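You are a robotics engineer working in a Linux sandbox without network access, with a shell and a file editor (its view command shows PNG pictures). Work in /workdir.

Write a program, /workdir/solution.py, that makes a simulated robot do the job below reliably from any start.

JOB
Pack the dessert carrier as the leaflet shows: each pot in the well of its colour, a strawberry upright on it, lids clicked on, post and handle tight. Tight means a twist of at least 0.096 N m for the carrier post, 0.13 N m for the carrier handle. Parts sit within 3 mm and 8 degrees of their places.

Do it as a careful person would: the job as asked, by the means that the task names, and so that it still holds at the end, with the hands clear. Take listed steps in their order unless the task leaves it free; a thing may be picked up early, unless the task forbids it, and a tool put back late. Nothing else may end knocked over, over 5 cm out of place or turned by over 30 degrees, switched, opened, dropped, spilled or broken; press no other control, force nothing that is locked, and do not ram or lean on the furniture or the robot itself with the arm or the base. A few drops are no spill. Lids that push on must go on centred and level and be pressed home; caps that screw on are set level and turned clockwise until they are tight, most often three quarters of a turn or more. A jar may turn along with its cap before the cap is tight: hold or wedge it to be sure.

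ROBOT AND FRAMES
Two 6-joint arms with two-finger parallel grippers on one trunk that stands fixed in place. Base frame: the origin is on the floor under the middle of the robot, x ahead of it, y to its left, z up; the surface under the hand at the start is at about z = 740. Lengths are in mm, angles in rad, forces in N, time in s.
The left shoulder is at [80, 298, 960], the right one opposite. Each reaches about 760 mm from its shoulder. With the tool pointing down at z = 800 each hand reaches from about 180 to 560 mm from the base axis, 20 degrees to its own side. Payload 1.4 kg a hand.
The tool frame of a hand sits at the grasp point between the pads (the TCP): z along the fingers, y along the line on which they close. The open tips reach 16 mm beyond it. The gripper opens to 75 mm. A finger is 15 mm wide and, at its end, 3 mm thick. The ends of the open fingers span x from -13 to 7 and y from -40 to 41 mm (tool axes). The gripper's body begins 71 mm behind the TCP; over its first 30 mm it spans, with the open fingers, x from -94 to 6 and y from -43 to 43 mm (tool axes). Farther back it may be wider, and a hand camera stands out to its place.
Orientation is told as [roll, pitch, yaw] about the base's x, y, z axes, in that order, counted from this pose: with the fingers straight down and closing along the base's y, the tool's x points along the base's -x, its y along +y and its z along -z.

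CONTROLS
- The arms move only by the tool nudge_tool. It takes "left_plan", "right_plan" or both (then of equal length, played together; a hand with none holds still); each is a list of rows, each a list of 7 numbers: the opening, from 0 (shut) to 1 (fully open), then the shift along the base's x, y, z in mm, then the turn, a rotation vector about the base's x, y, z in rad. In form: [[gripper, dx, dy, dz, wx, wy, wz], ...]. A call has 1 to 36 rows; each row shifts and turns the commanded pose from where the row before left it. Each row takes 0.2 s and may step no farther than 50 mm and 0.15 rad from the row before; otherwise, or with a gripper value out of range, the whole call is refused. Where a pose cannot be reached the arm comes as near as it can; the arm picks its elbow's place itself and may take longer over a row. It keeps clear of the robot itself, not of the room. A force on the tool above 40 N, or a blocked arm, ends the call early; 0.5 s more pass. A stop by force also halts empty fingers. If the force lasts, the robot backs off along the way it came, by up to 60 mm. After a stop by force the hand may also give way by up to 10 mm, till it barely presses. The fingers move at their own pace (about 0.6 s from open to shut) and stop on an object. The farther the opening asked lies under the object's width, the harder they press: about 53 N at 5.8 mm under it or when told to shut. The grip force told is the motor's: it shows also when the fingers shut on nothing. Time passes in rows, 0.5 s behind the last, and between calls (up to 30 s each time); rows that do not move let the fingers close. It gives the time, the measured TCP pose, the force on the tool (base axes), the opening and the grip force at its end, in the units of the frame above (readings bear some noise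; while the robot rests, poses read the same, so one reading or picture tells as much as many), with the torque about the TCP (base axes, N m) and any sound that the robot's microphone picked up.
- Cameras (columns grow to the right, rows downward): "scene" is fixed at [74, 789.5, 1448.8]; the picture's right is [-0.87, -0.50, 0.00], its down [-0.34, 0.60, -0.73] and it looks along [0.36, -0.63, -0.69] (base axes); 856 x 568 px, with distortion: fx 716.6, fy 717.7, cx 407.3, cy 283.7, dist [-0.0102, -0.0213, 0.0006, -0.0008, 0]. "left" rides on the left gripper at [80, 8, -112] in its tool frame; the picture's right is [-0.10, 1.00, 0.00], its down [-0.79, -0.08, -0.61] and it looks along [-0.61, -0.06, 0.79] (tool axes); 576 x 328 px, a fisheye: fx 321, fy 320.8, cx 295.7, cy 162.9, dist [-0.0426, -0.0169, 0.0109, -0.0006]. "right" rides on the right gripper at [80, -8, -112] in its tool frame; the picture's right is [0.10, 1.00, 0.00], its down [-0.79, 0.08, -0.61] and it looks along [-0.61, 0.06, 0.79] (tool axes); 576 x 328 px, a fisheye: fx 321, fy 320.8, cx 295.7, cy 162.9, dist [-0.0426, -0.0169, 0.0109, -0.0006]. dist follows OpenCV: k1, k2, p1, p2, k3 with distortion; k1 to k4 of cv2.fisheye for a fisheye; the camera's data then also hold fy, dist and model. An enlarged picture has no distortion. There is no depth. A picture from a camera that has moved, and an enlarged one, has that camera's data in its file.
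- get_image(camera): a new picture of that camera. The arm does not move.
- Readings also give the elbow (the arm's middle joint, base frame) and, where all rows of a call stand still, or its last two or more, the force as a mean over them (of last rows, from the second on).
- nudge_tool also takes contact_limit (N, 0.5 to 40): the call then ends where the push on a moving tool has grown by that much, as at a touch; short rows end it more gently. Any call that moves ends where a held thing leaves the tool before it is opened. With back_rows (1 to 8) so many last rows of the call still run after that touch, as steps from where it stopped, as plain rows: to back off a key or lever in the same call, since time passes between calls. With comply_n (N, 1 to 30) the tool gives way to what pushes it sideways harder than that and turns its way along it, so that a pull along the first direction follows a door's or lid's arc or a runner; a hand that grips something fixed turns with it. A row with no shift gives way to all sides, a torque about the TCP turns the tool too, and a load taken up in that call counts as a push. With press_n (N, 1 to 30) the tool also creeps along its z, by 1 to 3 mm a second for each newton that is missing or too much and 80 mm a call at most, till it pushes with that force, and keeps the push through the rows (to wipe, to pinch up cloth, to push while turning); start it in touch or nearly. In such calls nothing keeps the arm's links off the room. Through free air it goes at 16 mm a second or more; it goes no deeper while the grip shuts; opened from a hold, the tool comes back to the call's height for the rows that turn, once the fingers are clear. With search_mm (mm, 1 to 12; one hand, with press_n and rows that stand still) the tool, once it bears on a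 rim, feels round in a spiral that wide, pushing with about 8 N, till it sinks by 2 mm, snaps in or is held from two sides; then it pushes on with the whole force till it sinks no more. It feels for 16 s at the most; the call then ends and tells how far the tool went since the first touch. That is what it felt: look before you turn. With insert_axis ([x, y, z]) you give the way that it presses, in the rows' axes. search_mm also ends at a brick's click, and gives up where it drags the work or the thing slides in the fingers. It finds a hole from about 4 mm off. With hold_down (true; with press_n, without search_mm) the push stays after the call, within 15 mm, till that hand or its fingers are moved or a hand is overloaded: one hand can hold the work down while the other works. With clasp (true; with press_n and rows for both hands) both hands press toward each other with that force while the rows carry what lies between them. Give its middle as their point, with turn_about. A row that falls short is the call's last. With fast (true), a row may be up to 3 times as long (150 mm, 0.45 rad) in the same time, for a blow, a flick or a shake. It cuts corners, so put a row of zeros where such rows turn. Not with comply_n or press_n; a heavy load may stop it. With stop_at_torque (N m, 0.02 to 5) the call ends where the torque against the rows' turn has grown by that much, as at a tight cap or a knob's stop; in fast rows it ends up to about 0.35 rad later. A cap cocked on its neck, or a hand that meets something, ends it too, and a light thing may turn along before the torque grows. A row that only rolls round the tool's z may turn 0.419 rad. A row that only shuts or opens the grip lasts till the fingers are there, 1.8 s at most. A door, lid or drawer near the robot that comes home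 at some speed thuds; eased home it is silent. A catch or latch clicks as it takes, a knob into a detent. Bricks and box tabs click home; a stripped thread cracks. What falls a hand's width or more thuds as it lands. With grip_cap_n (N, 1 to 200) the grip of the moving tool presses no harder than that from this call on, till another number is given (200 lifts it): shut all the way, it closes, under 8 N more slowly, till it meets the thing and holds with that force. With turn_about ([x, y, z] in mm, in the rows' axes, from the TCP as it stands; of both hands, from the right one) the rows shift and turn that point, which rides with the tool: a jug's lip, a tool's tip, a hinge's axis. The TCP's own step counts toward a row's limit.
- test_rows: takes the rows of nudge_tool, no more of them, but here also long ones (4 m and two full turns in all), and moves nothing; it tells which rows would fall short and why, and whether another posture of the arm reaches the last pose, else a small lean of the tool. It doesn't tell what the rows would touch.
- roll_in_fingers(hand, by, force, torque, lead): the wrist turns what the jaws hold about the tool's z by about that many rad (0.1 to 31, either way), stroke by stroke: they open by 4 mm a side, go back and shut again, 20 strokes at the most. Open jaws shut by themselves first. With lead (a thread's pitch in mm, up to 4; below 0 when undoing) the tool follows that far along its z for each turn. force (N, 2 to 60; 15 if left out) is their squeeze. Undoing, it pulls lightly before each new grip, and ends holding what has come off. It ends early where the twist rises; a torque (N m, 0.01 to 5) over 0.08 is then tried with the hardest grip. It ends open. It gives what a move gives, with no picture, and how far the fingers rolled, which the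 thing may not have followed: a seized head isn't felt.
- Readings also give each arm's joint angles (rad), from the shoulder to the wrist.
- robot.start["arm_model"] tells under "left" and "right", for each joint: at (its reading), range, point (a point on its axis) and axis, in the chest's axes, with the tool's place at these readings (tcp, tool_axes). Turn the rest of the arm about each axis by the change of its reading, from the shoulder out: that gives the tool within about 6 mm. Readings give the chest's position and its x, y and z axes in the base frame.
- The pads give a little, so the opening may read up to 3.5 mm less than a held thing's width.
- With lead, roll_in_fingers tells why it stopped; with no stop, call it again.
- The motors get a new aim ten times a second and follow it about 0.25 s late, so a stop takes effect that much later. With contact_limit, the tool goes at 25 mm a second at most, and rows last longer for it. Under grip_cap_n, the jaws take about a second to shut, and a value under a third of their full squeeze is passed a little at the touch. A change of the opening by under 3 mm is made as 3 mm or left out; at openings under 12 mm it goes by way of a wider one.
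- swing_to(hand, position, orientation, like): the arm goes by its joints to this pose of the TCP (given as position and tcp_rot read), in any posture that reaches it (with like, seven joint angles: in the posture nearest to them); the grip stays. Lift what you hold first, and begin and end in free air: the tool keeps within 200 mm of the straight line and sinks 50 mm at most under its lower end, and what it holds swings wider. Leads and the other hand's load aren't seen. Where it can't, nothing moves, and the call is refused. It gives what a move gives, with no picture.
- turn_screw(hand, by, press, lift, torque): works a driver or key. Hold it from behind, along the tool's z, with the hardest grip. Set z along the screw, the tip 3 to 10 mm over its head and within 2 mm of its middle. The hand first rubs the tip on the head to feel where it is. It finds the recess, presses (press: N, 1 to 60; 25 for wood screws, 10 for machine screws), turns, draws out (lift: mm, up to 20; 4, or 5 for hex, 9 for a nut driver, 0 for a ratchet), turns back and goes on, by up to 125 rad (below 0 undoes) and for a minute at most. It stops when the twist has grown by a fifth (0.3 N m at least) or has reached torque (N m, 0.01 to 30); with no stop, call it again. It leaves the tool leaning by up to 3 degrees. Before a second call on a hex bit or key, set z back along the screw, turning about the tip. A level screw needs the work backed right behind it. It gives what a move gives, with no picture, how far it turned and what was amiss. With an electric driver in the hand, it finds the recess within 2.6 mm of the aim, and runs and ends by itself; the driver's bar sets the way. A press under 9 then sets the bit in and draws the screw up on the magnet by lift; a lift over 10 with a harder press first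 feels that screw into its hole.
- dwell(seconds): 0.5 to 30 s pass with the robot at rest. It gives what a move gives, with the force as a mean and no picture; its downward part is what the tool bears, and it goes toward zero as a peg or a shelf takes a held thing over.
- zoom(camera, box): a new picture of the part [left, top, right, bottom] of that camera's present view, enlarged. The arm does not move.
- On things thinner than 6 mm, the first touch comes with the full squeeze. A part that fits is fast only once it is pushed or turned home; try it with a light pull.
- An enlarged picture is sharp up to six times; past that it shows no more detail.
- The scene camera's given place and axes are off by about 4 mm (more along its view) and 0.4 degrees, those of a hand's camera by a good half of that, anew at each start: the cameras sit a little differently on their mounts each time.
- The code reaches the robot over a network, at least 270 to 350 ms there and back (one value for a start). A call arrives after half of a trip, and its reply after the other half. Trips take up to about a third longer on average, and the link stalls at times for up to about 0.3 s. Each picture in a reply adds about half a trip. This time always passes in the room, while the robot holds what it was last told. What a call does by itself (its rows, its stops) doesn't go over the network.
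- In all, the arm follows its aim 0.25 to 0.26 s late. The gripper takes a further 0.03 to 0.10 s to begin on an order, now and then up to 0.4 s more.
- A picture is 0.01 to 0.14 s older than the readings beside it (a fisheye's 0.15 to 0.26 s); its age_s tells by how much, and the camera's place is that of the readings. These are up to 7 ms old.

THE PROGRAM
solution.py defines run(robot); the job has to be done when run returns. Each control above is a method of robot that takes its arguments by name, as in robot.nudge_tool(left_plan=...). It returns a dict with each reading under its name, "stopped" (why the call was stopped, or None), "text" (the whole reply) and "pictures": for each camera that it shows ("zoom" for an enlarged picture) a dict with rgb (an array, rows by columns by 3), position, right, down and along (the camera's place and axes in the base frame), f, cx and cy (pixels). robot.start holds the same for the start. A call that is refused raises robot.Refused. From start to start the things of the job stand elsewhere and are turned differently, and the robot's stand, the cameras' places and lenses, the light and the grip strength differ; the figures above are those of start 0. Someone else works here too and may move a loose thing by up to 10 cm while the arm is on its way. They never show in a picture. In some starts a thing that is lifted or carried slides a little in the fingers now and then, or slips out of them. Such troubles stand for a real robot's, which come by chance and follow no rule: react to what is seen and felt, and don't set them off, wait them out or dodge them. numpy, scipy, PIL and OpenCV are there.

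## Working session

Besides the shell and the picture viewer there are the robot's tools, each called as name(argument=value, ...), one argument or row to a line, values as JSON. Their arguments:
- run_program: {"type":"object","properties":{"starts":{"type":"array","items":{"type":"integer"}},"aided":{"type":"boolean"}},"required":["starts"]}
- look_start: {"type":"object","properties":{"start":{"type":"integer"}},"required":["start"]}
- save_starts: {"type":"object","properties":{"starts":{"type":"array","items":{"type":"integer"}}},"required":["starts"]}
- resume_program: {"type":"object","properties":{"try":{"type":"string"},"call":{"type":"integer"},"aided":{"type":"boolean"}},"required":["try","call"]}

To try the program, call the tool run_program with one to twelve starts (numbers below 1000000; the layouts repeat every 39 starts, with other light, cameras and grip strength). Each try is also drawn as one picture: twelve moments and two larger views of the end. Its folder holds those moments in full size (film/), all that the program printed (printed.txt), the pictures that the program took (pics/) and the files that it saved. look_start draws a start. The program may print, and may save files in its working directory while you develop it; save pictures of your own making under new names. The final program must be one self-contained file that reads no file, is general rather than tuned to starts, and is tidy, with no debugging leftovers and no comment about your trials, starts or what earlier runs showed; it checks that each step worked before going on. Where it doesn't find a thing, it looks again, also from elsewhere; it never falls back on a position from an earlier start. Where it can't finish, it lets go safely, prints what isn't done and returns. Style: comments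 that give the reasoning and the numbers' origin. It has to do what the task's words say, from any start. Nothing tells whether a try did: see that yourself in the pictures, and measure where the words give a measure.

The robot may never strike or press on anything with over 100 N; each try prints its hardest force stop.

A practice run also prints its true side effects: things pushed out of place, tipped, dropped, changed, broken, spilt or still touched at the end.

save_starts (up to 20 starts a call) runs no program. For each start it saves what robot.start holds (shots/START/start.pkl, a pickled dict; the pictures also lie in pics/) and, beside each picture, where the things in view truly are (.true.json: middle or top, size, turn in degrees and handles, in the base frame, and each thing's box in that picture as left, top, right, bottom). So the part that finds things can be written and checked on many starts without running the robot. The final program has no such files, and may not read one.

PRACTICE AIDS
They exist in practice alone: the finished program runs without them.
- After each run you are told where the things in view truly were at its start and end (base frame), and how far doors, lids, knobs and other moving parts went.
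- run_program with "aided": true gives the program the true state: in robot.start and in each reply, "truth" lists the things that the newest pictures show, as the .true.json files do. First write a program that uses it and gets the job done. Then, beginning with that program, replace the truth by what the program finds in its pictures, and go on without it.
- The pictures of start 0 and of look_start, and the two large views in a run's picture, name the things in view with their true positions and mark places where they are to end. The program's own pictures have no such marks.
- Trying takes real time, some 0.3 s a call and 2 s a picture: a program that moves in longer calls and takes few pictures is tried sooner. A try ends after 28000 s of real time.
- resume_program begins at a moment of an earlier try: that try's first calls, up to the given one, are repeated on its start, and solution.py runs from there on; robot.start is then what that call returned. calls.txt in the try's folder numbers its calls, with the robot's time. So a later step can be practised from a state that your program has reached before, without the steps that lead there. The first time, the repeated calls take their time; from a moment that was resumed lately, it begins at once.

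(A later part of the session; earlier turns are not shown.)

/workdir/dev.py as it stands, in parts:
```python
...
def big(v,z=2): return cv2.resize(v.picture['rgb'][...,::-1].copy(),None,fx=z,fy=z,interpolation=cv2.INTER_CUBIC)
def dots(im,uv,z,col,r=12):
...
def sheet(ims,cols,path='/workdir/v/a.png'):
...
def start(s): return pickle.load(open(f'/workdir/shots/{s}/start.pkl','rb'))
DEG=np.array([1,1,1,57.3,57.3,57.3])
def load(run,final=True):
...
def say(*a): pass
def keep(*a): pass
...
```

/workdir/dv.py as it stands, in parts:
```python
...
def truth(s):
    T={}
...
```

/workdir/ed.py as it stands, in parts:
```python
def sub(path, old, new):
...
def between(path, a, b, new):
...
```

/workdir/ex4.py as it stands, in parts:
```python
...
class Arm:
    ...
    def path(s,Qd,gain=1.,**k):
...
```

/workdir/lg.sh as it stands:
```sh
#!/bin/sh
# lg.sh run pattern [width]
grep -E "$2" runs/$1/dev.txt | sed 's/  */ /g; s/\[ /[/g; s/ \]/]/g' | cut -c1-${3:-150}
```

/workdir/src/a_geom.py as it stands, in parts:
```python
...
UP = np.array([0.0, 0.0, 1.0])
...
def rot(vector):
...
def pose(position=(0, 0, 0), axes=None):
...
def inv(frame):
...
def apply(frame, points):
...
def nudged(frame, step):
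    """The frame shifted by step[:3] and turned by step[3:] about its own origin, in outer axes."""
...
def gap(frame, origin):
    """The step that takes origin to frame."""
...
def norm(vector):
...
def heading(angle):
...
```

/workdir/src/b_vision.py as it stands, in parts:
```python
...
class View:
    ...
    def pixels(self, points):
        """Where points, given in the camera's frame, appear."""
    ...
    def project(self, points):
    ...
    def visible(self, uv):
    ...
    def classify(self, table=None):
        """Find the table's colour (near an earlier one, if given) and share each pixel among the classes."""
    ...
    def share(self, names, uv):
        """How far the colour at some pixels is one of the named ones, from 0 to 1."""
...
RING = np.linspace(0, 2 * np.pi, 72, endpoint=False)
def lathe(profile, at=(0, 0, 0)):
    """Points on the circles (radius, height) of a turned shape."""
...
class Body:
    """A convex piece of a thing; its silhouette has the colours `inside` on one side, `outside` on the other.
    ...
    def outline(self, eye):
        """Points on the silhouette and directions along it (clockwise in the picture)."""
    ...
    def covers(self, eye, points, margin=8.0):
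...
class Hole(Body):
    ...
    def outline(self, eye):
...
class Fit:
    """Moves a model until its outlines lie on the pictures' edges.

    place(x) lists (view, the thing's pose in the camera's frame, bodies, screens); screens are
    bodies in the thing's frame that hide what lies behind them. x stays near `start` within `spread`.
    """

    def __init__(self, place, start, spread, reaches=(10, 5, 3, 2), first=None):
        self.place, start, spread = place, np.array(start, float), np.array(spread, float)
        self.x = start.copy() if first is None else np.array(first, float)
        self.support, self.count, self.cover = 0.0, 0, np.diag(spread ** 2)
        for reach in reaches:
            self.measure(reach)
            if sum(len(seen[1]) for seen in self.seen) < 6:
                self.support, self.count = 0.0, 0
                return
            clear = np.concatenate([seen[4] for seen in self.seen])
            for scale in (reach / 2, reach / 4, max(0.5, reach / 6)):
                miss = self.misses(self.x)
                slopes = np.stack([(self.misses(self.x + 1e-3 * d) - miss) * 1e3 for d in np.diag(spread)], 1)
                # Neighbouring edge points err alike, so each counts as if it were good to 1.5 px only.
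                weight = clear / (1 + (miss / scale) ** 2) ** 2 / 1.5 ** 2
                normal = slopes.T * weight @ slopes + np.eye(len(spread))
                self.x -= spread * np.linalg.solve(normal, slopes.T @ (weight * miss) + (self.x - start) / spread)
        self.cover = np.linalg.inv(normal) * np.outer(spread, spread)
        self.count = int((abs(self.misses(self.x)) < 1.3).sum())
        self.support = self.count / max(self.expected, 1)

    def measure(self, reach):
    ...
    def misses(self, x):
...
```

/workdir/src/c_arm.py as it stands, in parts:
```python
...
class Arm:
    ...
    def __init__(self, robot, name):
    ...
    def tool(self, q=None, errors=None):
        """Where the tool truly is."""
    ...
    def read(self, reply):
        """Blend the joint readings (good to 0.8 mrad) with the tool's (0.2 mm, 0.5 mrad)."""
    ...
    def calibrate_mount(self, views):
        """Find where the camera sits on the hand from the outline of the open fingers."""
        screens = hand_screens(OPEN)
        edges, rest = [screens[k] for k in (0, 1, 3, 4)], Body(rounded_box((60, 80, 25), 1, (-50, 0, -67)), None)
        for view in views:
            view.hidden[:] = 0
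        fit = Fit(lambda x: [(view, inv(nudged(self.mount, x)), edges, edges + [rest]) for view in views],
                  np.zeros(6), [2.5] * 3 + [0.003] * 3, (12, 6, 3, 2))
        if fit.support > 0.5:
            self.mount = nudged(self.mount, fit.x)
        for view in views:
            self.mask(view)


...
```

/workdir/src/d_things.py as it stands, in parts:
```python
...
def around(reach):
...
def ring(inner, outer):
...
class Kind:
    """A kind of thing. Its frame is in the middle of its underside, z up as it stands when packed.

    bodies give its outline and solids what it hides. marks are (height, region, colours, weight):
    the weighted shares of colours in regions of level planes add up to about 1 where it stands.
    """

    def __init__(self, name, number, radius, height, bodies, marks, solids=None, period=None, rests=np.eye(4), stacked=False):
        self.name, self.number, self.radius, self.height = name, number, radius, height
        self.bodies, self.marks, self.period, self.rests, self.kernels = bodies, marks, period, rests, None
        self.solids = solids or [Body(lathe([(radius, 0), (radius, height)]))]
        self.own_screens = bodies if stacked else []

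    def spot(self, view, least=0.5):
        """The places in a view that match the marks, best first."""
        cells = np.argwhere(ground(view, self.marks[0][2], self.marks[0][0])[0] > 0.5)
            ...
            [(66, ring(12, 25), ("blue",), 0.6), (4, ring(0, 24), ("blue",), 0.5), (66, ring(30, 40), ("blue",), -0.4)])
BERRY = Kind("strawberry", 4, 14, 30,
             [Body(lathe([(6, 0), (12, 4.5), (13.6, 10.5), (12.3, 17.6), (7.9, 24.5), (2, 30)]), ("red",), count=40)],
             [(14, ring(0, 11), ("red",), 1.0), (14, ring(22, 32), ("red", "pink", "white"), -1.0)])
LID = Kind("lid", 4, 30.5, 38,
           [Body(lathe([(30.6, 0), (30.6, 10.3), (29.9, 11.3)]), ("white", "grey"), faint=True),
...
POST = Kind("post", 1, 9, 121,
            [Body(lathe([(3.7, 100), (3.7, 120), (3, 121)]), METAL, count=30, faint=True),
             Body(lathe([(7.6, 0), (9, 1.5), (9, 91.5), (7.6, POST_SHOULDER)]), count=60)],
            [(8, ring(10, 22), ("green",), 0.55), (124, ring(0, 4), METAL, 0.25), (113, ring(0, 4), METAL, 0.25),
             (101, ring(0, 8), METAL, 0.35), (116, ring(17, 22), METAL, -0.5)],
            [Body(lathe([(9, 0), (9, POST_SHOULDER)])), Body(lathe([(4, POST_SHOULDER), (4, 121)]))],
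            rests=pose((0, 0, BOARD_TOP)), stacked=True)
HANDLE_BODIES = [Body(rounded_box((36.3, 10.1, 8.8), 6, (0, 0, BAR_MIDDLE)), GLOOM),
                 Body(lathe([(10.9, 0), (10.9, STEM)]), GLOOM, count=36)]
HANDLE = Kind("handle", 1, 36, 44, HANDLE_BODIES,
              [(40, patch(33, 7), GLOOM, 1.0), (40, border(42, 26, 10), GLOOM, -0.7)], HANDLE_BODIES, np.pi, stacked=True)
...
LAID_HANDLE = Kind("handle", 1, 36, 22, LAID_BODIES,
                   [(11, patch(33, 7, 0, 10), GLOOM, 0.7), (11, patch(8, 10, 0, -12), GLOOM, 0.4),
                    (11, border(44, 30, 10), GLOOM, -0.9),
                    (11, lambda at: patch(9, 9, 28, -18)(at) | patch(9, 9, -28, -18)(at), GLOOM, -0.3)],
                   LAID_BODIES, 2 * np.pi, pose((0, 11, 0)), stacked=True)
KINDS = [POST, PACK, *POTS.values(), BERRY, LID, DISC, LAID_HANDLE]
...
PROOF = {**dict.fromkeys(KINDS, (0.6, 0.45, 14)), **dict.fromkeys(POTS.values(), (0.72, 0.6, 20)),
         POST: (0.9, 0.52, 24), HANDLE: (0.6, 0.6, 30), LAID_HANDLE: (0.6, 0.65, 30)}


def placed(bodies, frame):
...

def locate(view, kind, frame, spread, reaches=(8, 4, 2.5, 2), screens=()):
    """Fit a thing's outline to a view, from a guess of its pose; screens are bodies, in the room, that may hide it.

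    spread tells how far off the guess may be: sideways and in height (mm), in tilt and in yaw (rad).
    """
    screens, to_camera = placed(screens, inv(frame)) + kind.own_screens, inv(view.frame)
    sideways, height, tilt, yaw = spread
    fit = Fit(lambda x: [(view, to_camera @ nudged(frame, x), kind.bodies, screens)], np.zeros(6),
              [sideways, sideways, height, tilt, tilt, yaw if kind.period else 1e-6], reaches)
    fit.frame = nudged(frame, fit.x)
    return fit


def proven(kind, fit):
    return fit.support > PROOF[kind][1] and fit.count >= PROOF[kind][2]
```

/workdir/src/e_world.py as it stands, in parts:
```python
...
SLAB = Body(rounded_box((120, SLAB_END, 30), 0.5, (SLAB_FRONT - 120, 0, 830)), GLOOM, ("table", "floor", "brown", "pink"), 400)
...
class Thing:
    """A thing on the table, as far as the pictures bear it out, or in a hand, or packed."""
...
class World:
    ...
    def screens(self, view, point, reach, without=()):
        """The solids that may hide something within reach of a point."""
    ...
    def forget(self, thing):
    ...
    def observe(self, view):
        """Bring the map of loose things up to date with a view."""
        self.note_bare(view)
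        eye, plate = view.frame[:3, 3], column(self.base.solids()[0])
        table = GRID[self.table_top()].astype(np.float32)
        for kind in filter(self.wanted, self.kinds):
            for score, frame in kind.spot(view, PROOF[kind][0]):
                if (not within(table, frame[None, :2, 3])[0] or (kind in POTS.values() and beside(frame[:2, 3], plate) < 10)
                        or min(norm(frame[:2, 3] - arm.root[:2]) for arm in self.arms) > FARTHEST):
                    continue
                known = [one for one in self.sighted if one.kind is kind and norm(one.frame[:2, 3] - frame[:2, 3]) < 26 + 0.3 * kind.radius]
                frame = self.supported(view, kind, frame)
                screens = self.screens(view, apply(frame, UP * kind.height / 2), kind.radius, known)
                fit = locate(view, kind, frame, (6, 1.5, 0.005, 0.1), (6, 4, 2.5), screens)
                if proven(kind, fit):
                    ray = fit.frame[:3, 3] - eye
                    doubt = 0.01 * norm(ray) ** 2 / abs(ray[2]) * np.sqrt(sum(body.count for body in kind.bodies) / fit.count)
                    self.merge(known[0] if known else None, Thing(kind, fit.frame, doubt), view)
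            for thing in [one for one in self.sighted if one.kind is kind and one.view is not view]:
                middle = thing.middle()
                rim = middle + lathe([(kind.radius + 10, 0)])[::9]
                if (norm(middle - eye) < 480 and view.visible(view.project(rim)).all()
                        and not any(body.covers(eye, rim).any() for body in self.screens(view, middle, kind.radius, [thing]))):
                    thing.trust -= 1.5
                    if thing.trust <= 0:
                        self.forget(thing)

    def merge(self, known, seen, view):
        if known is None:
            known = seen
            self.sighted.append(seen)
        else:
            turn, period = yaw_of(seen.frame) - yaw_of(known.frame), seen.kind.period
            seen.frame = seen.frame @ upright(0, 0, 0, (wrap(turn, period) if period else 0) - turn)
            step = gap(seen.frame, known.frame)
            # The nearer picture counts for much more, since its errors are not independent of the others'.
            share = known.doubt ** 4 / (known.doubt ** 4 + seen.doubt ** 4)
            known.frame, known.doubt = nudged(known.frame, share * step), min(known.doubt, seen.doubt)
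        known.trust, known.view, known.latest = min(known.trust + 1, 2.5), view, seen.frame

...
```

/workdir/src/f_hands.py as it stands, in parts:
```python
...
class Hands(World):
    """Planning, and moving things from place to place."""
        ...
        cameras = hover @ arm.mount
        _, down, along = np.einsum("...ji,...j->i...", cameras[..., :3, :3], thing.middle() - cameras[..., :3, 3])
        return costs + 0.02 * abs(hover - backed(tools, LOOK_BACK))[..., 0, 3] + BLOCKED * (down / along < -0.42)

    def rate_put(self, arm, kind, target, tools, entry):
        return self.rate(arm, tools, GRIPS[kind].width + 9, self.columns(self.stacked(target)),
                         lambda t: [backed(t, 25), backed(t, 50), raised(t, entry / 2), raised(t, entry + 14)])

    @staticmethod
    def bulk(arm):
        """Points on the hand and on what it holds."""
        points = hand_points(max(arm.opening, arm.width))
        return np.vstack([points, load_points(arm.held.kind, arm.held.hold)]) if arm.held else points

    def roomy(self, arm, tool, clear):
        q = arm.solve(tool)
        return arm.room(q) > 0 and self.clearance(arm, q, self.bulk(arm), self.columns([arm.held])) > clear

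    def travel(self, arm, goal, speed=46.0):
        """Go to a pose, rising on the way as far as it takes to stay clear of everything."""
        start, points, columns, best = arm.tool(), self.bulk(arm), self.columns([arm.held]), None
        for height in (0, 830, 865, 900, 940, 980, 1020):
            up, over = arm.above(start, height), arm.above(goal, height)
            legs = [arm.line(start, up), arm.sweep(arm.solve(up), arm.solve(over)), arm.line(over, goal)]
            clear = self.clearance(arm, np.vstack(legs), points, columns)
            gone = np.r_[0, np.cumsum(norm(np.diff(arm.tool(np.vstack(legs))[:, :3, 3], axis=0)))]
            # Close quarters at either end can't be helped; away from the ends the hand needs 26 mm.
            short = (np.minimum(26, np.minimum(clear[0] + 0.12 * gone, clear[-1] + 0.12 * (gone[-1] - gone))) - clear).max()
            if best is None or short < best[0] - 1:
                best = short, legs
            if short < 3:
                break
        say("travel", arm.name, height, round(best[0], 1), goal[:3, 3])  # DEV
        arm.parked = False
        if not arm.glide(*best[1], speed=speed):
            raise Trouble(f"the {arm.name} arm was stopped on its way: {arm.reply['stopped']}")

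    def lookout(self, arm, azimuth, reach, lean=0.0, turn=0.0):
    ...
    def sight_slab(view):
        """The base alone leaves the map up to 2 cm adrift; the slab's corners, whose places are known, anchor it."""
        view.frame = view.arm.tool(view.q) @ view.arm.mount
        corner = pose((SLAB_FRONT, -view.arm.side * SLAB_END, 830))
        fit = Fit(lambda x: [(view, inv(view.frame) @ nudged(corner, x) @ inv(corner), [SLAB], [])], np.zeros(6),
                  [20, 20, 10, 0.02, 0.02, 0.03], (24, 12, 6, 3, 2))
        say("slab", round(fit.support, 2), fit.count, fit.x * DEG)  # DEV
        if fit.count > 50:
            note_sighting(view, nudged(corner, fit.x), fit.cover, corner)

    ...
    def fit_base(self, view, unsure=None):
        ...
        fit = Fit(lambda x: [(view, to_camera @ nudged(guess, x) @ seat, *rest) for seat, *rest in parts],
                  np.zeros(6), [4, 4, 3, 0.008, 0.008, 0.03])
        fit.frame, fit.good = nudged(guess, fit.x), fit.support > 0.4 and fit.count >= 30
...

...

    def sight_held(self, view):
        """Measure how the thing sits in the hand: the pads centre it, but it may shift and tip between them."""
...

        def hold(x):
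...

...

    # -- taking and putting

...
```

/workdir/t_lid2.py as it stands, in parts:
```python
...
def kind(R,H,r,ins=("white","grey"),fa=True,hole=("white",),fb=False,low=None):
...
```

```bash
cd /workdir && python3 -c "
import numpy as np; np.set_printoptions(suppress=True,precision=1); print(np.load('berryC.npy'))"; grep -h real runs/019_*/printed.txt; ls; ./lg.sh 019_start58 ' plan ' 90 | grep -v 'post\|handle'; cat dv.py
```

```text
[[ 9.  -0.8  1.9  1.3  1. ]
 [12.2 -0.6  0.2 -0.   0.8]
 [13.5 -0.2  0.1  0.   0.9]
 [13.4  0.4 -0.1 -0.1  0.8]
 [11.6  1.3  0.1 -0.1  0.6]
 [ 8.1  3.  -0.  -0.3  0.5]
 [ 2.5  4.   0.3 -2.2  1.1]
 [ 0.9  3.1  0.   0.1  0.1]]
real 2295 cpu 402 calls 1169
real 1178 cpu 157 calls 612
real 1197 cpu 108 calls 633
real 1793 cpu 92 calls 893
real 1279 cpu 119 calls 686
__pycache__
an1.py
an2.py
berryC.npy
col1.py
dev.py
dv.py
ed.py
ex1.py
ex10.py
ex11.py
ex12.py
ex2.py
ex3.py
ex4.py
ex5.py
ex6.py
ex7.py
ex8.py
ex9.py
fit0.py
kin.py
layouts.py
lg.sh
log_tail.py
m1.py
m2.py
m3.py
mk.sh
modes.py
pics
plot.py
runs
shots
solution.py
src
src_bak14
src_bak15
src_bak16
start0
t1.py
t2.py
t_board.py
t_bp.py
t_bp2.py
t_cal.py
t_cmp.py
t_det.py
t_drift.py
t_drift2.py
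t_drift3.py
t_far.py
t_fing.py
t_fing2.py
t_fing3.py
t_fing4.py
t_fit.py
t_h.py
t_h2.py
t_h3.py
t_hand.py
t_held.py
t_hv.py
t_k.py
t_keys.py
t_l2.py
t_lay.py
t_lid.py
t_lid2.py
t_meet.py
t_n.py
t_near.py
t_p3.py
t_pl.py
t_pl2.py
t_post.py
t_post2.py
t_prof.py
t_self.py
t_shape.py
t_site.py
t_sl.py
t_sl2.py
t_stiff.py
t_stop.py
t_survey.py
t_top.py
t_v.py
t_x.py
tools_sheet.py
v
175 plan cool pack [330.76 342.7 739.76] 0.0 0 0.26 1
197 plan yellow pot [449.51 315.94 739.78] 0.0 0 0.26 0
217 plan pink pot [348.77 234.01 739.8] 0.1 0 0.26 34
238 plan purple pot [328.1 460.9 739.65] 0.2 0 0.4 3
258 plan brown pot [438.88 198.78 739.89] 0.1 0 0.26 34
278 plan strawberry [244.1 103.45 740.12] 0.0 1 0.26 7
307 plan strawberry [558.79 377.64 740.] 0.0 0 0.26 1
330 plan strawberry [212.55 -27.82 740.07] 1.7 0 -0.18 31
352 plan strawberry [185.26 187.28 739.92] 2.7 0 -0.18 35
357 plan strawberry [181.88 189.57 739.98] 3.4 0 -0.33 0
379 plan lid [324.68 -128.52 740.09] 0.6 0 0.26 30
381 plan lid [372.43 -102.44 740.89] 0.4 0 0.26 31
414 plan lid [329.54 -221.82 740.4] 0.4 1 0.26 2
442 plan lid [230.34 -122. 740.67] 1.4 0 0.0 30
473 plan lid [225.45 -218.49 740.29] 3.5 0 -0.18 4
508 plan keeper disc [494.56 -171.29 740.69] 0.3 1 0.26 2
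import json,pickle,numpy as np,cv2
def truth(s):
    T={}
    for c in ('scene','left','right'):
        for t in json.load(open(f'shots/{s}/pics/000_{c}.true.json'))['things']:
            T[(t['name'],tuple(t['centre']))]=t
    return list(T.values())
def start(s): return pickle.load(open(f'shots/{s}/start.pkl','rb'))
def proj(p,X):
    X=np.asarray(X,float)-np.array(p['position'])
    x,y,z=X@np.array(p['right']),X@np.array(p['down']),X@np.array(p['along'])
    m=p.get('model'); d=p.get('dist')
    if m=='fisheye':
        r=np.hypot(x,y); th=np.arctan2(r,z); t2=th*th
        k=th*(1+t2*(d[0]+t2*(d[1]+t2*(d[2]+t2*d[3]))))/np.maximum(r,1e-9); u,v=x*k,y*k
    else:
        u,v=x/z,y/z
        if m:
            r2=u*u+v*v; k=1+r2*(d[0]+r2*(d[1]+r2*d[4]))
            u,v=u*k+2*d[2]*u*v+d[3]*(r2+2*u*u),v*k+d[2]*(r2+2*v*v)+2*d[3]*u*v
    return np.stack([p['cx']+p['f']*u,p['cy']+p.get('fy',p['f'])*v],-1)
def top(p,z=740,x0=100,x1=950,y0=-800,y1=800,res=2.5):
    xs=np.arange(x1,x0,-res); ys=np.arange(y1,y0,-res)
    G=np.stack(list(np.meshgrid(xs,ys,indexing='ij'))+[np.full((len(xs),len(ys)),z)],-1)
    uv=proj(p,G).astype(np.float32)
    return cv2.remap(p['rgb'][...,::-1].copy(),uv[...,0],uv[...,1],cv2.INTER_LINEAR)
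```

```bash
cd /workdir && cat ed.py && cat > p1.py <<'EOF'
from ed import *
# --- vision: a continuous score
sub('b_vision.py','''        self.support, self.count, self.cover = 0.0, 0, np.diag(spread ** 2)
''','''        self.support, self.count, self.score, self.cover = 0.0, 0, 0.0, np.diag(spread ** 2)
''')
sub('b_vision.py','''                self.support, self.count = 0.0, 0
                return''','''                return''')
sub('b_vision.py','''        self.count = int((abs(self.misses(self.x)) < 1.3).sum())
        self.support = self.count / max(self.expected, 1)
''','''        miss = self.misses(self.x)
        self.count = int((abs(miss) < 1.3).sum())
        self.support = self.count / max(self.expected, 1)
        # For weighing rival fits: close edges count for it, missing ones and a far stray from the start against it.
        self.score = np.exp(-miss ** 2 / 2).sum() - 0.3 * self.expected - 0.3 * (((self.x - start) / spread) ** 2).sum()
''')
sub('b_vision.py','self.support, self.count, self.score, self.cover = 0.0, 0, 0.0,','self.support, self.count, self.score, self.cover = 0.0, 0, -np.inf,')
sub('b_vision.py','''    def __init__(self, place, start, spread, reaches=(10, 5, 3, 2), first=None):
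        self.place, start, spread = place, np.array(start, float), np.array(spread, float)
        self.x = start.copy() if first is None else np.array(first, float)
''','''    def __init__(self, place, spread, reaches=(10, 5, 3, 2)):
        self.place, self.x, spread = place, np.zeros(len(spread)), np.array(spread, float)
''')
sub('b_vision.py','(self.x - start) / spread)\n        self.cover','self.x / spread)\n        self.cover')
sub('b_vision.py','(((self.x - start) / spread) ** 2).sum()','((self.x / spread) ** 2).sum()')
sub('b_vision.py','x stays near `start` within `spread`.','x stays near zero within `spread`.')
sub('c_arm.py','''                  np.zeros(6), [2.5] * 3''','''                  [2.5] * 3''')
sub('f_hands.py','''[SLAB], [])], np.zeros(6),
''','''[SLAB], [])],
''')
sub('f_hands.py','''                  np.zeros(6), [4, 4, 3,''','''                  [4, 4, 3,''')
# --- things
sub('d_things.py','''    the weighted shares of colours in regions of level planes add up to about 1 where it stands.
    """
''','''    the weighted shares of colours in regions of level planes add up to about 1 where it stands.
    A lopsided thing has several looks, as it may face any way, and a loose one several stances.
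    """
''')
sub('d_things.py','''        self.own_screens = bodies if stacked else []
''','''        self.own_screens, self.looks, self.stances = bodies if stacked else [], [bodies], [np.eye(4)]
''')
between('d_things.py','BERRY = Kind(','LID = Kind(','''BERRY_FLESH = lathe([(9, 0), (12.2, 3), (13.5, 7), (13.4, 12), (11.6, 18), (8.1, 24), (3.8, 28), (1, 30)])
BERRY = Kind("strawberry", 4, 14, 30, [Body(BERRY_FLESH, ("red",), count=40)],
             [(14, ring(0, 11), ("red",), 1.0), (14, ring(22, 32), ("red", "pink", "white"), -1.0)])
# A strawberry is a little oval, and its tip lies 4 mm to one side.
LOPSIDED = BERRY_FLESH @ [[1, 0.06, 0], [0.06, 1, 0], [0, 0, 1]] + np.outer(4.7 * (BERRY_FLESH[:, 2] / 30) ** 2 - 0.7, [1, 0, 0])
BERRY.looks = [[Body(LOPSIDED @ rot(yaw * UP), ("red",), count=40)] for yaw in RING[::6]]
''')
sub('d_things.py','''HANDLE_BODIES = [''','''# On its peg the post stands upright, or leans by 9 degrees; the marks find its tip.
POST.stances += [pose(UP * 121, rot(np.radians(9) * heading(way))) @ pose(UP * -121) for way in RING[::9]]
HANDLE_BODIES = [''')
between('d_things.py','def locate(','def proven(','''def locate(view, kind, frames, spread, reaches=(8, 4, 2.5, 2), screens=(), closely=True):
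    """Fit a thing's outline to a view, from one or more guesses of its pose, the first being the likeliest.

    spread tells how far off a guess may be: sideways and in height (mm), in tilt and in yaw (rad).
    screens are bodies, in the room, that may hide the thing.
    """
    (sideways, height, tilt, yaw), to_camera, fits = spread, inv(view.frame), []
    for k, frame in enumerate(np.reshape(frames, (-1, 4, 4))):
        hiding, play = placed(screens, inv(frame)) + kind.own_screens, tilt + 0.02 * (frame[2, 2] < 0.995)
        for bodies in kind.looks if closely else [kind.bodies]:
            fit = Fit(lambda x: [(view, to_camera @ nudged(frame, x), bodies, hiding)],
                      [sideways, sideways, height, play, play, yaw if kind.period else 1e-6], reaches)
            fit.frame, fit.score = nudged(frame, fit.x), fit.score - UNLIKELY * (k > 0)
            fits.append(fit)
    return max(fits, key=lambda fit: fit.score)


''')
sub('d_things.py','''         POST: (0.9, 0.52, 24), HANDLE: (0.6, 0.6, 30), LAID_HANDLE: (0.6, 0.65, 30)}
''','''         POST: (0.9, 0.52, 24), HANDLE: (0.6, 0.6, 30), LAID_HANDLE: (0.6, 0.65, 30)}
UNLIKELY = 5.0  # outline points by which a less likely pose has to fit better
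''')
# --- world
sub('e_world.py','''                fit = locate(view, kind, frame, (6, 1.5, 0.005, 0.1), (6, 4, 2.5), screens)
''','''                fit = locate(view, kind, frame @ kind.stances, (6, 1.5, 0.005, 0.1), (6, 4, 2.5), screens,
                             closely=norm(frame[:3, 3] - eye) < 250)
''')
between('e_world.py','''            for thing in [one for one in self.sighted if one.kind is kind and one.view''','    def merge(','''            for thing in [one for one in self.sighted if one.kind is kind and one.view is not view]:
                self.miss(thing, view)

    def miss(self, thing, view):
        """Trust a thing less that should have been spotted in a view; forget it only if its very colour is gone."""
        eye, middle = view.frame[:3, 3], thing.middle()
        rim = middle + lathe([(thing.kind.radius + 10, 0)])[::9]
        if (norm(middle - eye) < min(480, 2 * (eye - middle)[2]) and view.visible(view.project(rim)).all()
                and not any(body.covers(eye, rim).any() for body in self.screens(view, middle, thing.kind.radius, [thing]))):
            height, region, names, _ = thing.kind.marks[0]
            area = around(thing.kind.radius + 10).reshape(-1, 2)
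            marked = apply(thing.frame @ inv(thing.kind.rests), np.insert(area[region(area)], 2, height, axis=1))
            thing.trust -= 1.5 if view.share(names, view.project(marked)).mean() < 0.35 else 0.4 * thing.trust
            if thing.trust <= 0:
                self.forget(thing)

''')
# --- hands
between('f_hands.py','    def sight_held(','    # -- taking and putting','''    @staticmethod
    def sight_held(view):
        """Measure how the thing sits in the hand: the pads centre it, but it may slide down or tip between them.

        Gives how far, in mm, its underside has moved from where it was thought to be.
        """
        thing, to_camera, fits = view.arm.held, inv(view.arm.mount), []
        down = -view.arm.tool(view.q)[2, :3] * [1, 0, 1]
        for slide, tip, bodies in itertools.product((0, 4, 8, 13), (0, -0.14, 0.14), thing.kind.looks):
            guess = nudged(pose(), np.r_[slide * down, 0, tip, 0]) @ thing.hold
            fit = Fit(lambda x: [(view, to_camera @ nudged(pose(), x) @ guess, bodies, thing.kind.own_screens)],
                      [2, 0.6, 2, 0.01, 0.04, 0.01])
            fit.frame, fit.score = nudged(pose(), fit.x) @ guess, fit.score - UNLIKELY * bool(slide or tip)
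            fits.append(fit)
        fit, before = max(fits, key=lambda one: one.score), thing.hold
        say("held", thing.kind.name, round(fit.support, 2), fit.count, gap(fit.frame, before) * DEG, fits.index(fit) // len(thing.kind.looks))  # DEV
        keep("held " + thing.kind.name, view, fit.frame, fit.seen, before)  # DEV
        if fit.support > 0.4:
            thing.hold = fit.frame
        return norm(gap(thing.hold, before)[:3])

''')
EOF
python3 p1.py && grep -n "np.zeros(6)" src/[bdef]*.py; cat t_det.py; cat t_cmp.py
```

```text
def sub(path, old, new):
    path='/workdir/src/'+path if not path.startswith('/') else path
    s=open(path).read()
    assert s.count(old)==1, (path, s.count(old), old)
    open(path,'w').write(s.replace(old,new))
def between(path, a, b, new):
    path='/workdir/src/'+path if not path.startswith('/') else path
    s=open(path).read(); i=s.index(a); j=s.index(b,i) if b else len(s)
    open(path,'w').write(s[:i]+new+s[j:])
exec(open('dev.py').read()); import dv
K=eval(sys.argv[1]); word=sys.argv[2]; G=[];B=[]
for run in sys.argv[3:]:
    s=int(run.split('start')[1])%39; V,_=load(run); V=[v for v in V if 'survey' in v.tag]
    T=np.array([t['centre'][:2] for t in dv.truth(s) if word in t['name']])
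    for v in V:
        v.classify(v.tab)
        for sc,fr in K.spot(v,0.5):
            f=locate(v,K,fr,(6,1.5,.005,.1),(6,4,2.5)); d=norm(f.frame[:2,3]-T).min()
            (G if d<45 else B).append((sc,f.support,f.count,norm(f.frame[:3,3]-v.frame[:3,3]),*f.frame[:2,3]))
G,B=np.array(G),np.array(B); print(len(G),np.percentile(G[:,:4],[2,10,25,50],axis=0)); print(len(B)); print(B[np.argsort(-B[:,1])][:14])
import dv,os,numpy as np,sys
n=0
for s in sorted(int(x) for x in os.listdir('shots') if int(x)>=int(sys.argv[1])):
    A=dv.truth(s%39); out=[]; n+=1
    for t in dv.truth(s):
        c=[a for a in A if a['name']==t['name']]
        d=min([np.linalg.norm(np.subtract(a['centre'],t['centre'])) for a in c] or [0])
        if d>1.8 or t['tilt']: out.append((t['name'],t['centre'],round(d),t['tilt']))
    if out: print(s,s%39,out)
print(n)
```

```bash
cd /workdir && cat > t_po.py <<'EOF'
exec(open('dev.py').read()); import dv
for run in sys.argv[1:]:
    s=int(run.split('start')[1]); V,_=load(run); T=[t for t in dv.truth(s if os.path.exists(f'shots/{s}') else s%39) if 'post' in t['name']]
    print(run,[(t['centre'],t['tilt']) for t in T]); n=0
    for v in V:
        if not('survey' in v.tag or 'r post' in v.tag) or n>9: continue
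        v.classify(v.tab)
        for sc,fr in POST.spot(v,0.9):
            t=time.time(); f=locate(v,POST,fr@POST.stances,(6,1.5,.005,.1),(6,4,2.5)); f0=locate(v,POST,fr,(6,1.5,.005,.1),(6,4,2.5))
            if proven(POST,f): n+=1; print('  ',v.tag,f'{sc:.2f} d{norm(fr[:3,3]-v.frame[:3,3]):.0f} up {f0.support:.2f} {f0.score:.0f} best {f.support:.2f} {f.score:.0f}',apply(f.frame,UP*60).round(0),np.degrees(f.frame[:2,2]).round(1),round(time.time()-t,2))
EOF
python3 t_po.py 019_start40 019_start58 019_start67 019_start46 019_start43
```

```text
019_start40 [([242.0, -278.0, 809.0], 9)]
   48 survey 1.23 d391 up 0.38 1 best 0.61 7 [ 233. -278.  809.] [-5.9 -6.1] 0.14
   48 survey 1.11 d524 up 0.51 17 best 0.79 29 [ 241. -264.  809.] [-0.5  8.8] 0.18
   92 hover post 1.26 d266 up 0.31 2 best 0.87 32 [ 241. -277.  809.] [-1.6 -8.4] 0.17
   136 hover post 1.28 d267 up 0.39 6 best 0.86 32 [ 241. -277.  809.] [-1.7 -8.3] 0.18
   180 hover post 1.25 d266 up 0.38 4 best 0.89 32 [ 241. -277.  809.] [-1.7 -8.3] 0.19
   224 hover post 1.27 d266 up 0.38 4 best 0.81 29 [ 241. -277.  809.] [-1.6 -8.3] 0.15
   268 hover post 1.25 d266 up 0.37 4 best 0.87 32 [ 241. -277.  809.] [-1.7 -8.3] 0.2
   312 hover post 1.23 d264 up 0.35 -0 best 0.79 29 [ 241. -277.  808.] [-1.5 -8.5] 0.15
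   356 hover post 1.24 d266 up 0.38 5 best 0.86 32 [ 240. -277.  809.] [-1.7 -8.4] 0.15
   400 hover post 1.24 d267 up 0.31 2 best 0.86 32 [ 241. -277.  809.] [-1.7 -8.4] 0.14
019_start58 [([255.0, -309.0, 808.0], 0)]
   48 survey 1.28 d397 up 0.81 26 best 0.81 26 [ 251. -308.  808.] [-0. -0.] 0.18
   48 survey 1.30 d406 up 1.00 39 best 1.00 39 [ 252. -309.  808.] [-0.  0.] 0.19
   48 survey 1.29 d398 up 0.61 17 best 0.61 17 [ 249. -312.  808.] [ 0. -0.] 0.18
   48 survey 1.10 d527 up 0.64 27 best 0.80 32 [ 253. -302.  809.] [0.4 8.9] 0.2
   50 hover post 1.20 d274 up 0.82 34 best 0.82 34 [ 251. -310.  808.] [-0.  0.] 0.2
   52 near post 1.17 d234 up 0.60 18 best 0.60 18 [ 255. -305.  808.] [-0.  0.] 0.2
019_start67 [([344.0, -270.0, 808.0], 0)]
   48 survey 1.31 d407 up 0.77 28 best 0.77 28 [ 341. -267.  808.] [ 0. -0.] 0.26
   48 survey 1.25 d444 up 0.90 40 best 0.90 40 [ 341. -268.  808.] [-0.  0.] 0.16
   48 survey 1.24 d418 up 0.84 36 best 0.84 36 [ 340. -272.  808.] [0.  0.1] 0.18
   48 survey 1.11 d523 up 0.75 33 best 0.94 39 [ 345. -262.  809.] [-0.2  8.8] 0.18
019_start46 [([355.0, -320.0, 808.0], 0)]
   48 survey 1.29 d418 up 0.72 24 best 0.72 24 [ 349. -316.  808.] [0. 0.] 0.24
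   48 survey 1.21 d442 up 0.88 38 best 0.88 38 [ 352. -323.  808.] [0. 0.] 0.24
   48 survey 1.25 d425 up 0.87 36 best 0.87 36 [ 352. -324.  808.] [0. 0.] 0.24
   48 survey 0.96 d547 up 0.81 39 best 0.81 39 [ 354. -320.  808.] [ 0. -0.] 0.24
   50 hover post 1.04 d266 up 0.71 29 best 0.71 29 [ 358. -323.  808.] [ 0. -0.] 0.15
   52 near post 0.94 d212 up 0.62 17 best 0.80 25 [ 358. -321.  808.] [-9.  -0.4] 0.14
019_start43 [([332.0, -409.0, 808.0], 0)]
   48 survey 1.17 d442 up 0.82 36 best 0.82 36 [ 330. -408.  808.] [-0. -0.] 0.27
   48 survey 1.23 d423 up 0.61 20 best 0.75 22 [ 330. -411.  809.] [-8.8  0.8] 0.22
   48 survey 1.22 d428 up 0.81 29 best 0.81 29 [ 323. -409.  808.] [ 0. -0.] 0.17
   48 survey 1.08 d463 up 0.65 22 best 0.90 33 [ 324. -405.  809.] [-5.7  6.7] 0.19
   50 hover post 1.19 d272 up 0.55 19 best 0.55 19 [ 329. -411.  808.] [0. 0.] 0.19
```

```bash
cd /workdir && cat > p2.py <<'EOF'
from ed import *
sub('d_things.py','''    A lopsided thing has several looks, as it may face any way, and a loose one several stances.
''','''    A lopsided thing has several looks, as it may face any way.
''')
sub('d_things.py','self.own_screens, self.looks, self.stances = bodies if stacked else [], [bodies], [np.eye(4)]','self.own_screens, self.looks = bodies if stacked else [], [bodies]')
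between('d_things.py','# On its peg the post','HANDLE_BODIES = [','')
sub('d_things.py','''UNLIKELY = 5.0  # outline points by which a less likely pose has to fit better
''','')
between('d_things.py','def locate(','def proven(','''def best_fit(fits):
    return max(fits, key=lambda fit: fit.score)


def locate(view, kind, frame, spread, reaches=(8, 4, 2.5, 2), screens=()):
    """Fit a thing's outline to a view, from a guess of its pose; screens are bodies, in the room, that may hide it.

    spread tells how far off the guess may be: sideways and in height (mm), in tilt and in yaw (rad).
    """
    screens, to_camera = placed(screens, inv(frame)) + kind.own_screens, inv(view.frame)
    sideways, height, tilt, yaw = spread
    fit = best_fit(Fit(lambda x: [(view, to_camera @ nudged(frame, x), bodies, screens)],
                       [sideways, sideways, height, tilt, tilt, yaw if kind.period else 1e-6], reaches)
                   for bodies in (kind.looks if norm(gap(frame, view.frame)[:3]) < 250 else [kind.bodies]))
    fit.frame = nudged(frame, fit.x)
    return fit


''')
sub('e_world.py','''                fit = locate(view, kind, frame @ kind.stances, (6, 1.5, 0.005, 0.1), (6, 4, 2.5), screens,
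                             closely=norm(frame[:3, 3] - eye) < 250)
''','''                fit = locate(view, kind, frame, (6, 1.5, 0.005, 0.1), (6, 4, 2.5), screens)
                if kind is POST and not proven(kind, fit):  # on its peg it may lean by 9 degrees; the marks find its tip
                    away, tip = heading(np.arctan2(*(frame[:3, 3] - eye)[1::-1])), pose(UP * kind.height)
                    fit = best_fit(locate(view, kind, nudged(frame @ tip, np.r_[0, 0, 0, lean * away]) @ inv(tip),
                                          (6, 1.5, 0.02, 0), (6, 4, 2.5), screens) for lean in (-0.13, 0.13))
''')
sub('f_hands.py','fit.score - UNLIKELY * bool(slide or tip)','fit.score - 5 * bool(slide or tip)')
sub('f_hands.py','fit, before = max(fits, key=lambda one: one.score), thing.hold','fit, before = best_fit(fits), thing.hold')
EOF
python3 p2.py; cat > t_h4.py <<'EOF'
exec(open('dev.py').read())
import types
out=[]
def say(*a): out.append(a)
for run in sys.argv[2:]:
    V,_=load(run)
    for v in V:
        if ' held ' not in v.tag or not any(w in v.tag for w in sys.argv[1].split(',')): continue
        K=[k for k in [*KINDS,HANDLE] if v.tag.endswith(k.name)]; hold=v.more[0]; v.classify(v.tab)
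        K=K[-1] if abs(hold[1,3])<5 and abs(hold[0,3])<22 and len(K)>1 and abs(hold[1,1])>.5 and abs(hold[2,3])>25 else K[0]
        t=Thing(K,None,0); t.hold=hold; v.arm.held=t; t0=time.time(); Hands.sight_held(v); a=out[-1]
        if a[5] or a[2]<.55 or norm(a[4][:3])>1: print(run,v.tag,a[2],a[3],a[4].round(1),a[5],round(time.time()-t0,1))
print(len(out))
EOF
python3 t_h4.py post,pot,pack,lid,disc,handle $(ls runs | grep -E '^01[4-9]')
```

```text
015_start12 101 held lid 0.64 53 [-0.4  0.   3.1  0.  -0.1 -0. ] 3 0.3
015_start33 94 held lid 0.65 55 [ 1.4 -0.   1.  -0.  -0.4  0. ] 0 0.3
015_start33 113 held lid 0.7 58 [ 1.6  0.   1.  -0.  -0.5  0. ] 0 0.2
015_start8 146 held lid 0.65 54 [ 0.5 -0.1  3.   0.  -1.2  0. ] 3 0.3
015_start8 179 held lid 0.61 52 [-0.6  0.3  2.9 -0.1 -0.4  0. ] 3 0.3
015_start9 199 held lid 0.53 44 [ 2.2  0.1  0.9 -0.   0.1  0. ] 0 0.2
015_start9 226 held lid 0.54 45 [ 2.   0.1  0.7  0.  -0.5 -0. ] 0 0.2
015_start9 288 held lid 0.6 49 [ 1.9  0.   0.9  0.  -0.4 -0. ] 0 0.2
016_start12 267 held cool pack 0.54 41 [-0.  -0.  -0.3  0.  -0.1 -0. ] 0 0.4Traceback (most recent call last):
  File "/workdir/t_h4.py", line 6, in <module>
    V,_=load(run)
        ~~~~^^^^^
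  File "<string>", line 26, in load
  File "<string>", line 416, in __init__
KeyError: 'right'
```

```bash
cd /workdir && python3 t_h4.py post,pot,pack,lid,disc,handle 016_start33 016_start8 016_start23 019_start58 019_start67 019_start46 019_start43 2>&1 | tail -40; ls runs | tail -22 | tr '\n' ' '
```

```text
019_start58 269 held brown pot 0.62 30 [ 4.4 -0.  -4.  -0.   8.5  0. ] 2 0.1
019_start67 219 held cool pack 0.52 37 [ 0.4  0.   1.  -0.  -0.7  0. ] 0 0.2
019_start67 475 held lid 0.68 60 [ 2.3  0.1  5.1 -0.1 -1.8  0. ] 3 0.2
019_start43 225 held cool pack 0.78 52 [ 2.5  0.  -2.7  0.   4.3  0. ] 2 0.3
55
013_start8 013_start9 014_start0 014_start19 015_start10 015_start12 015_start23 015_start33 015_start8 015_start9 016_start10 016_start12 016_start23 016_start33 016_start8 017_start8 018_start8 019_start40 019_start43 019_start46 019_start58 019_start67 
```

```bash
cd /workdir && cat t_hv.py; cat > t_hv2.py <<'EOF'
exec(open('dev.py').read())
ims=[]
for a in sys.argv[1:]:
    run,n=a.split(':'); V,_=load(run); v=[v for v in V if v.tag.startswith(n+' held')][0]
    K=[k for k in [*KINDS,HANDLE] if v.tag.endswith(k.name)][0]; v.classify(v.tab); t=Thing(K,None,0); h0=t.hold=v.more[0]; v.arm.held=t; Hands.sight_held(v)
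    im=big(v,3)
    for h,col in((h0,(0,0,255)),(t.hold,(0,255,0))):
        fr=inv(v.arm.mount)@h
        for b in K.bodies: dots(im,v.pixels(apply(fr,b.outline(inv(fr)[:3,3])[0])),3,col,20)
    u=v.pixels(apply(fr,UP*K.height*.6)).astype(int)*3; im=np.pad(im,((300,300),(300,300),(0,0))); ims.append(im[u[1]+30:u[1]+570,u[0]+30:u[0]+570])
sheet(ims,3)
EOF
python3 t_hv2.py 019_start58:269 019_start43:225 019_start67:475 015_start12:101 015_start8:146 015_start9:199 && echo ok
```

```text
exec(open('dev.py').read()); ims=[]
for a in sys.argv[1:]:
    run,n=a.split(':'); V,_=load(run)
    v=next(v for v in V if v.tag.startswith(n+' held')); im=big(v,3); hold,seen=v.more
    for i,P,uv,nn,c in seen: dots(im,uv,3,(0,0,255),14)
    K=next(k for k in [*KINDS,HANDLE] if v.tag.endswith(k.name)); T=inv(v.arm.mount)@hold
    for b in K.bodies: dots(im,v.pixels(apply(T,b.outline(inv(T)[:3,3])[0])),3,(0,255,0))
    im=im[:3*200,3*190:3*390].copy(); cv2.putText(im,run[4:]+' '+v.tag,(5,590),0,.7,(0,0,255),2); ims.append(cv2.resize(im,None,fx=.7,fy=.7,interpolation=cv2.INTER_AREA))
sheet(ims,4)
ok
```

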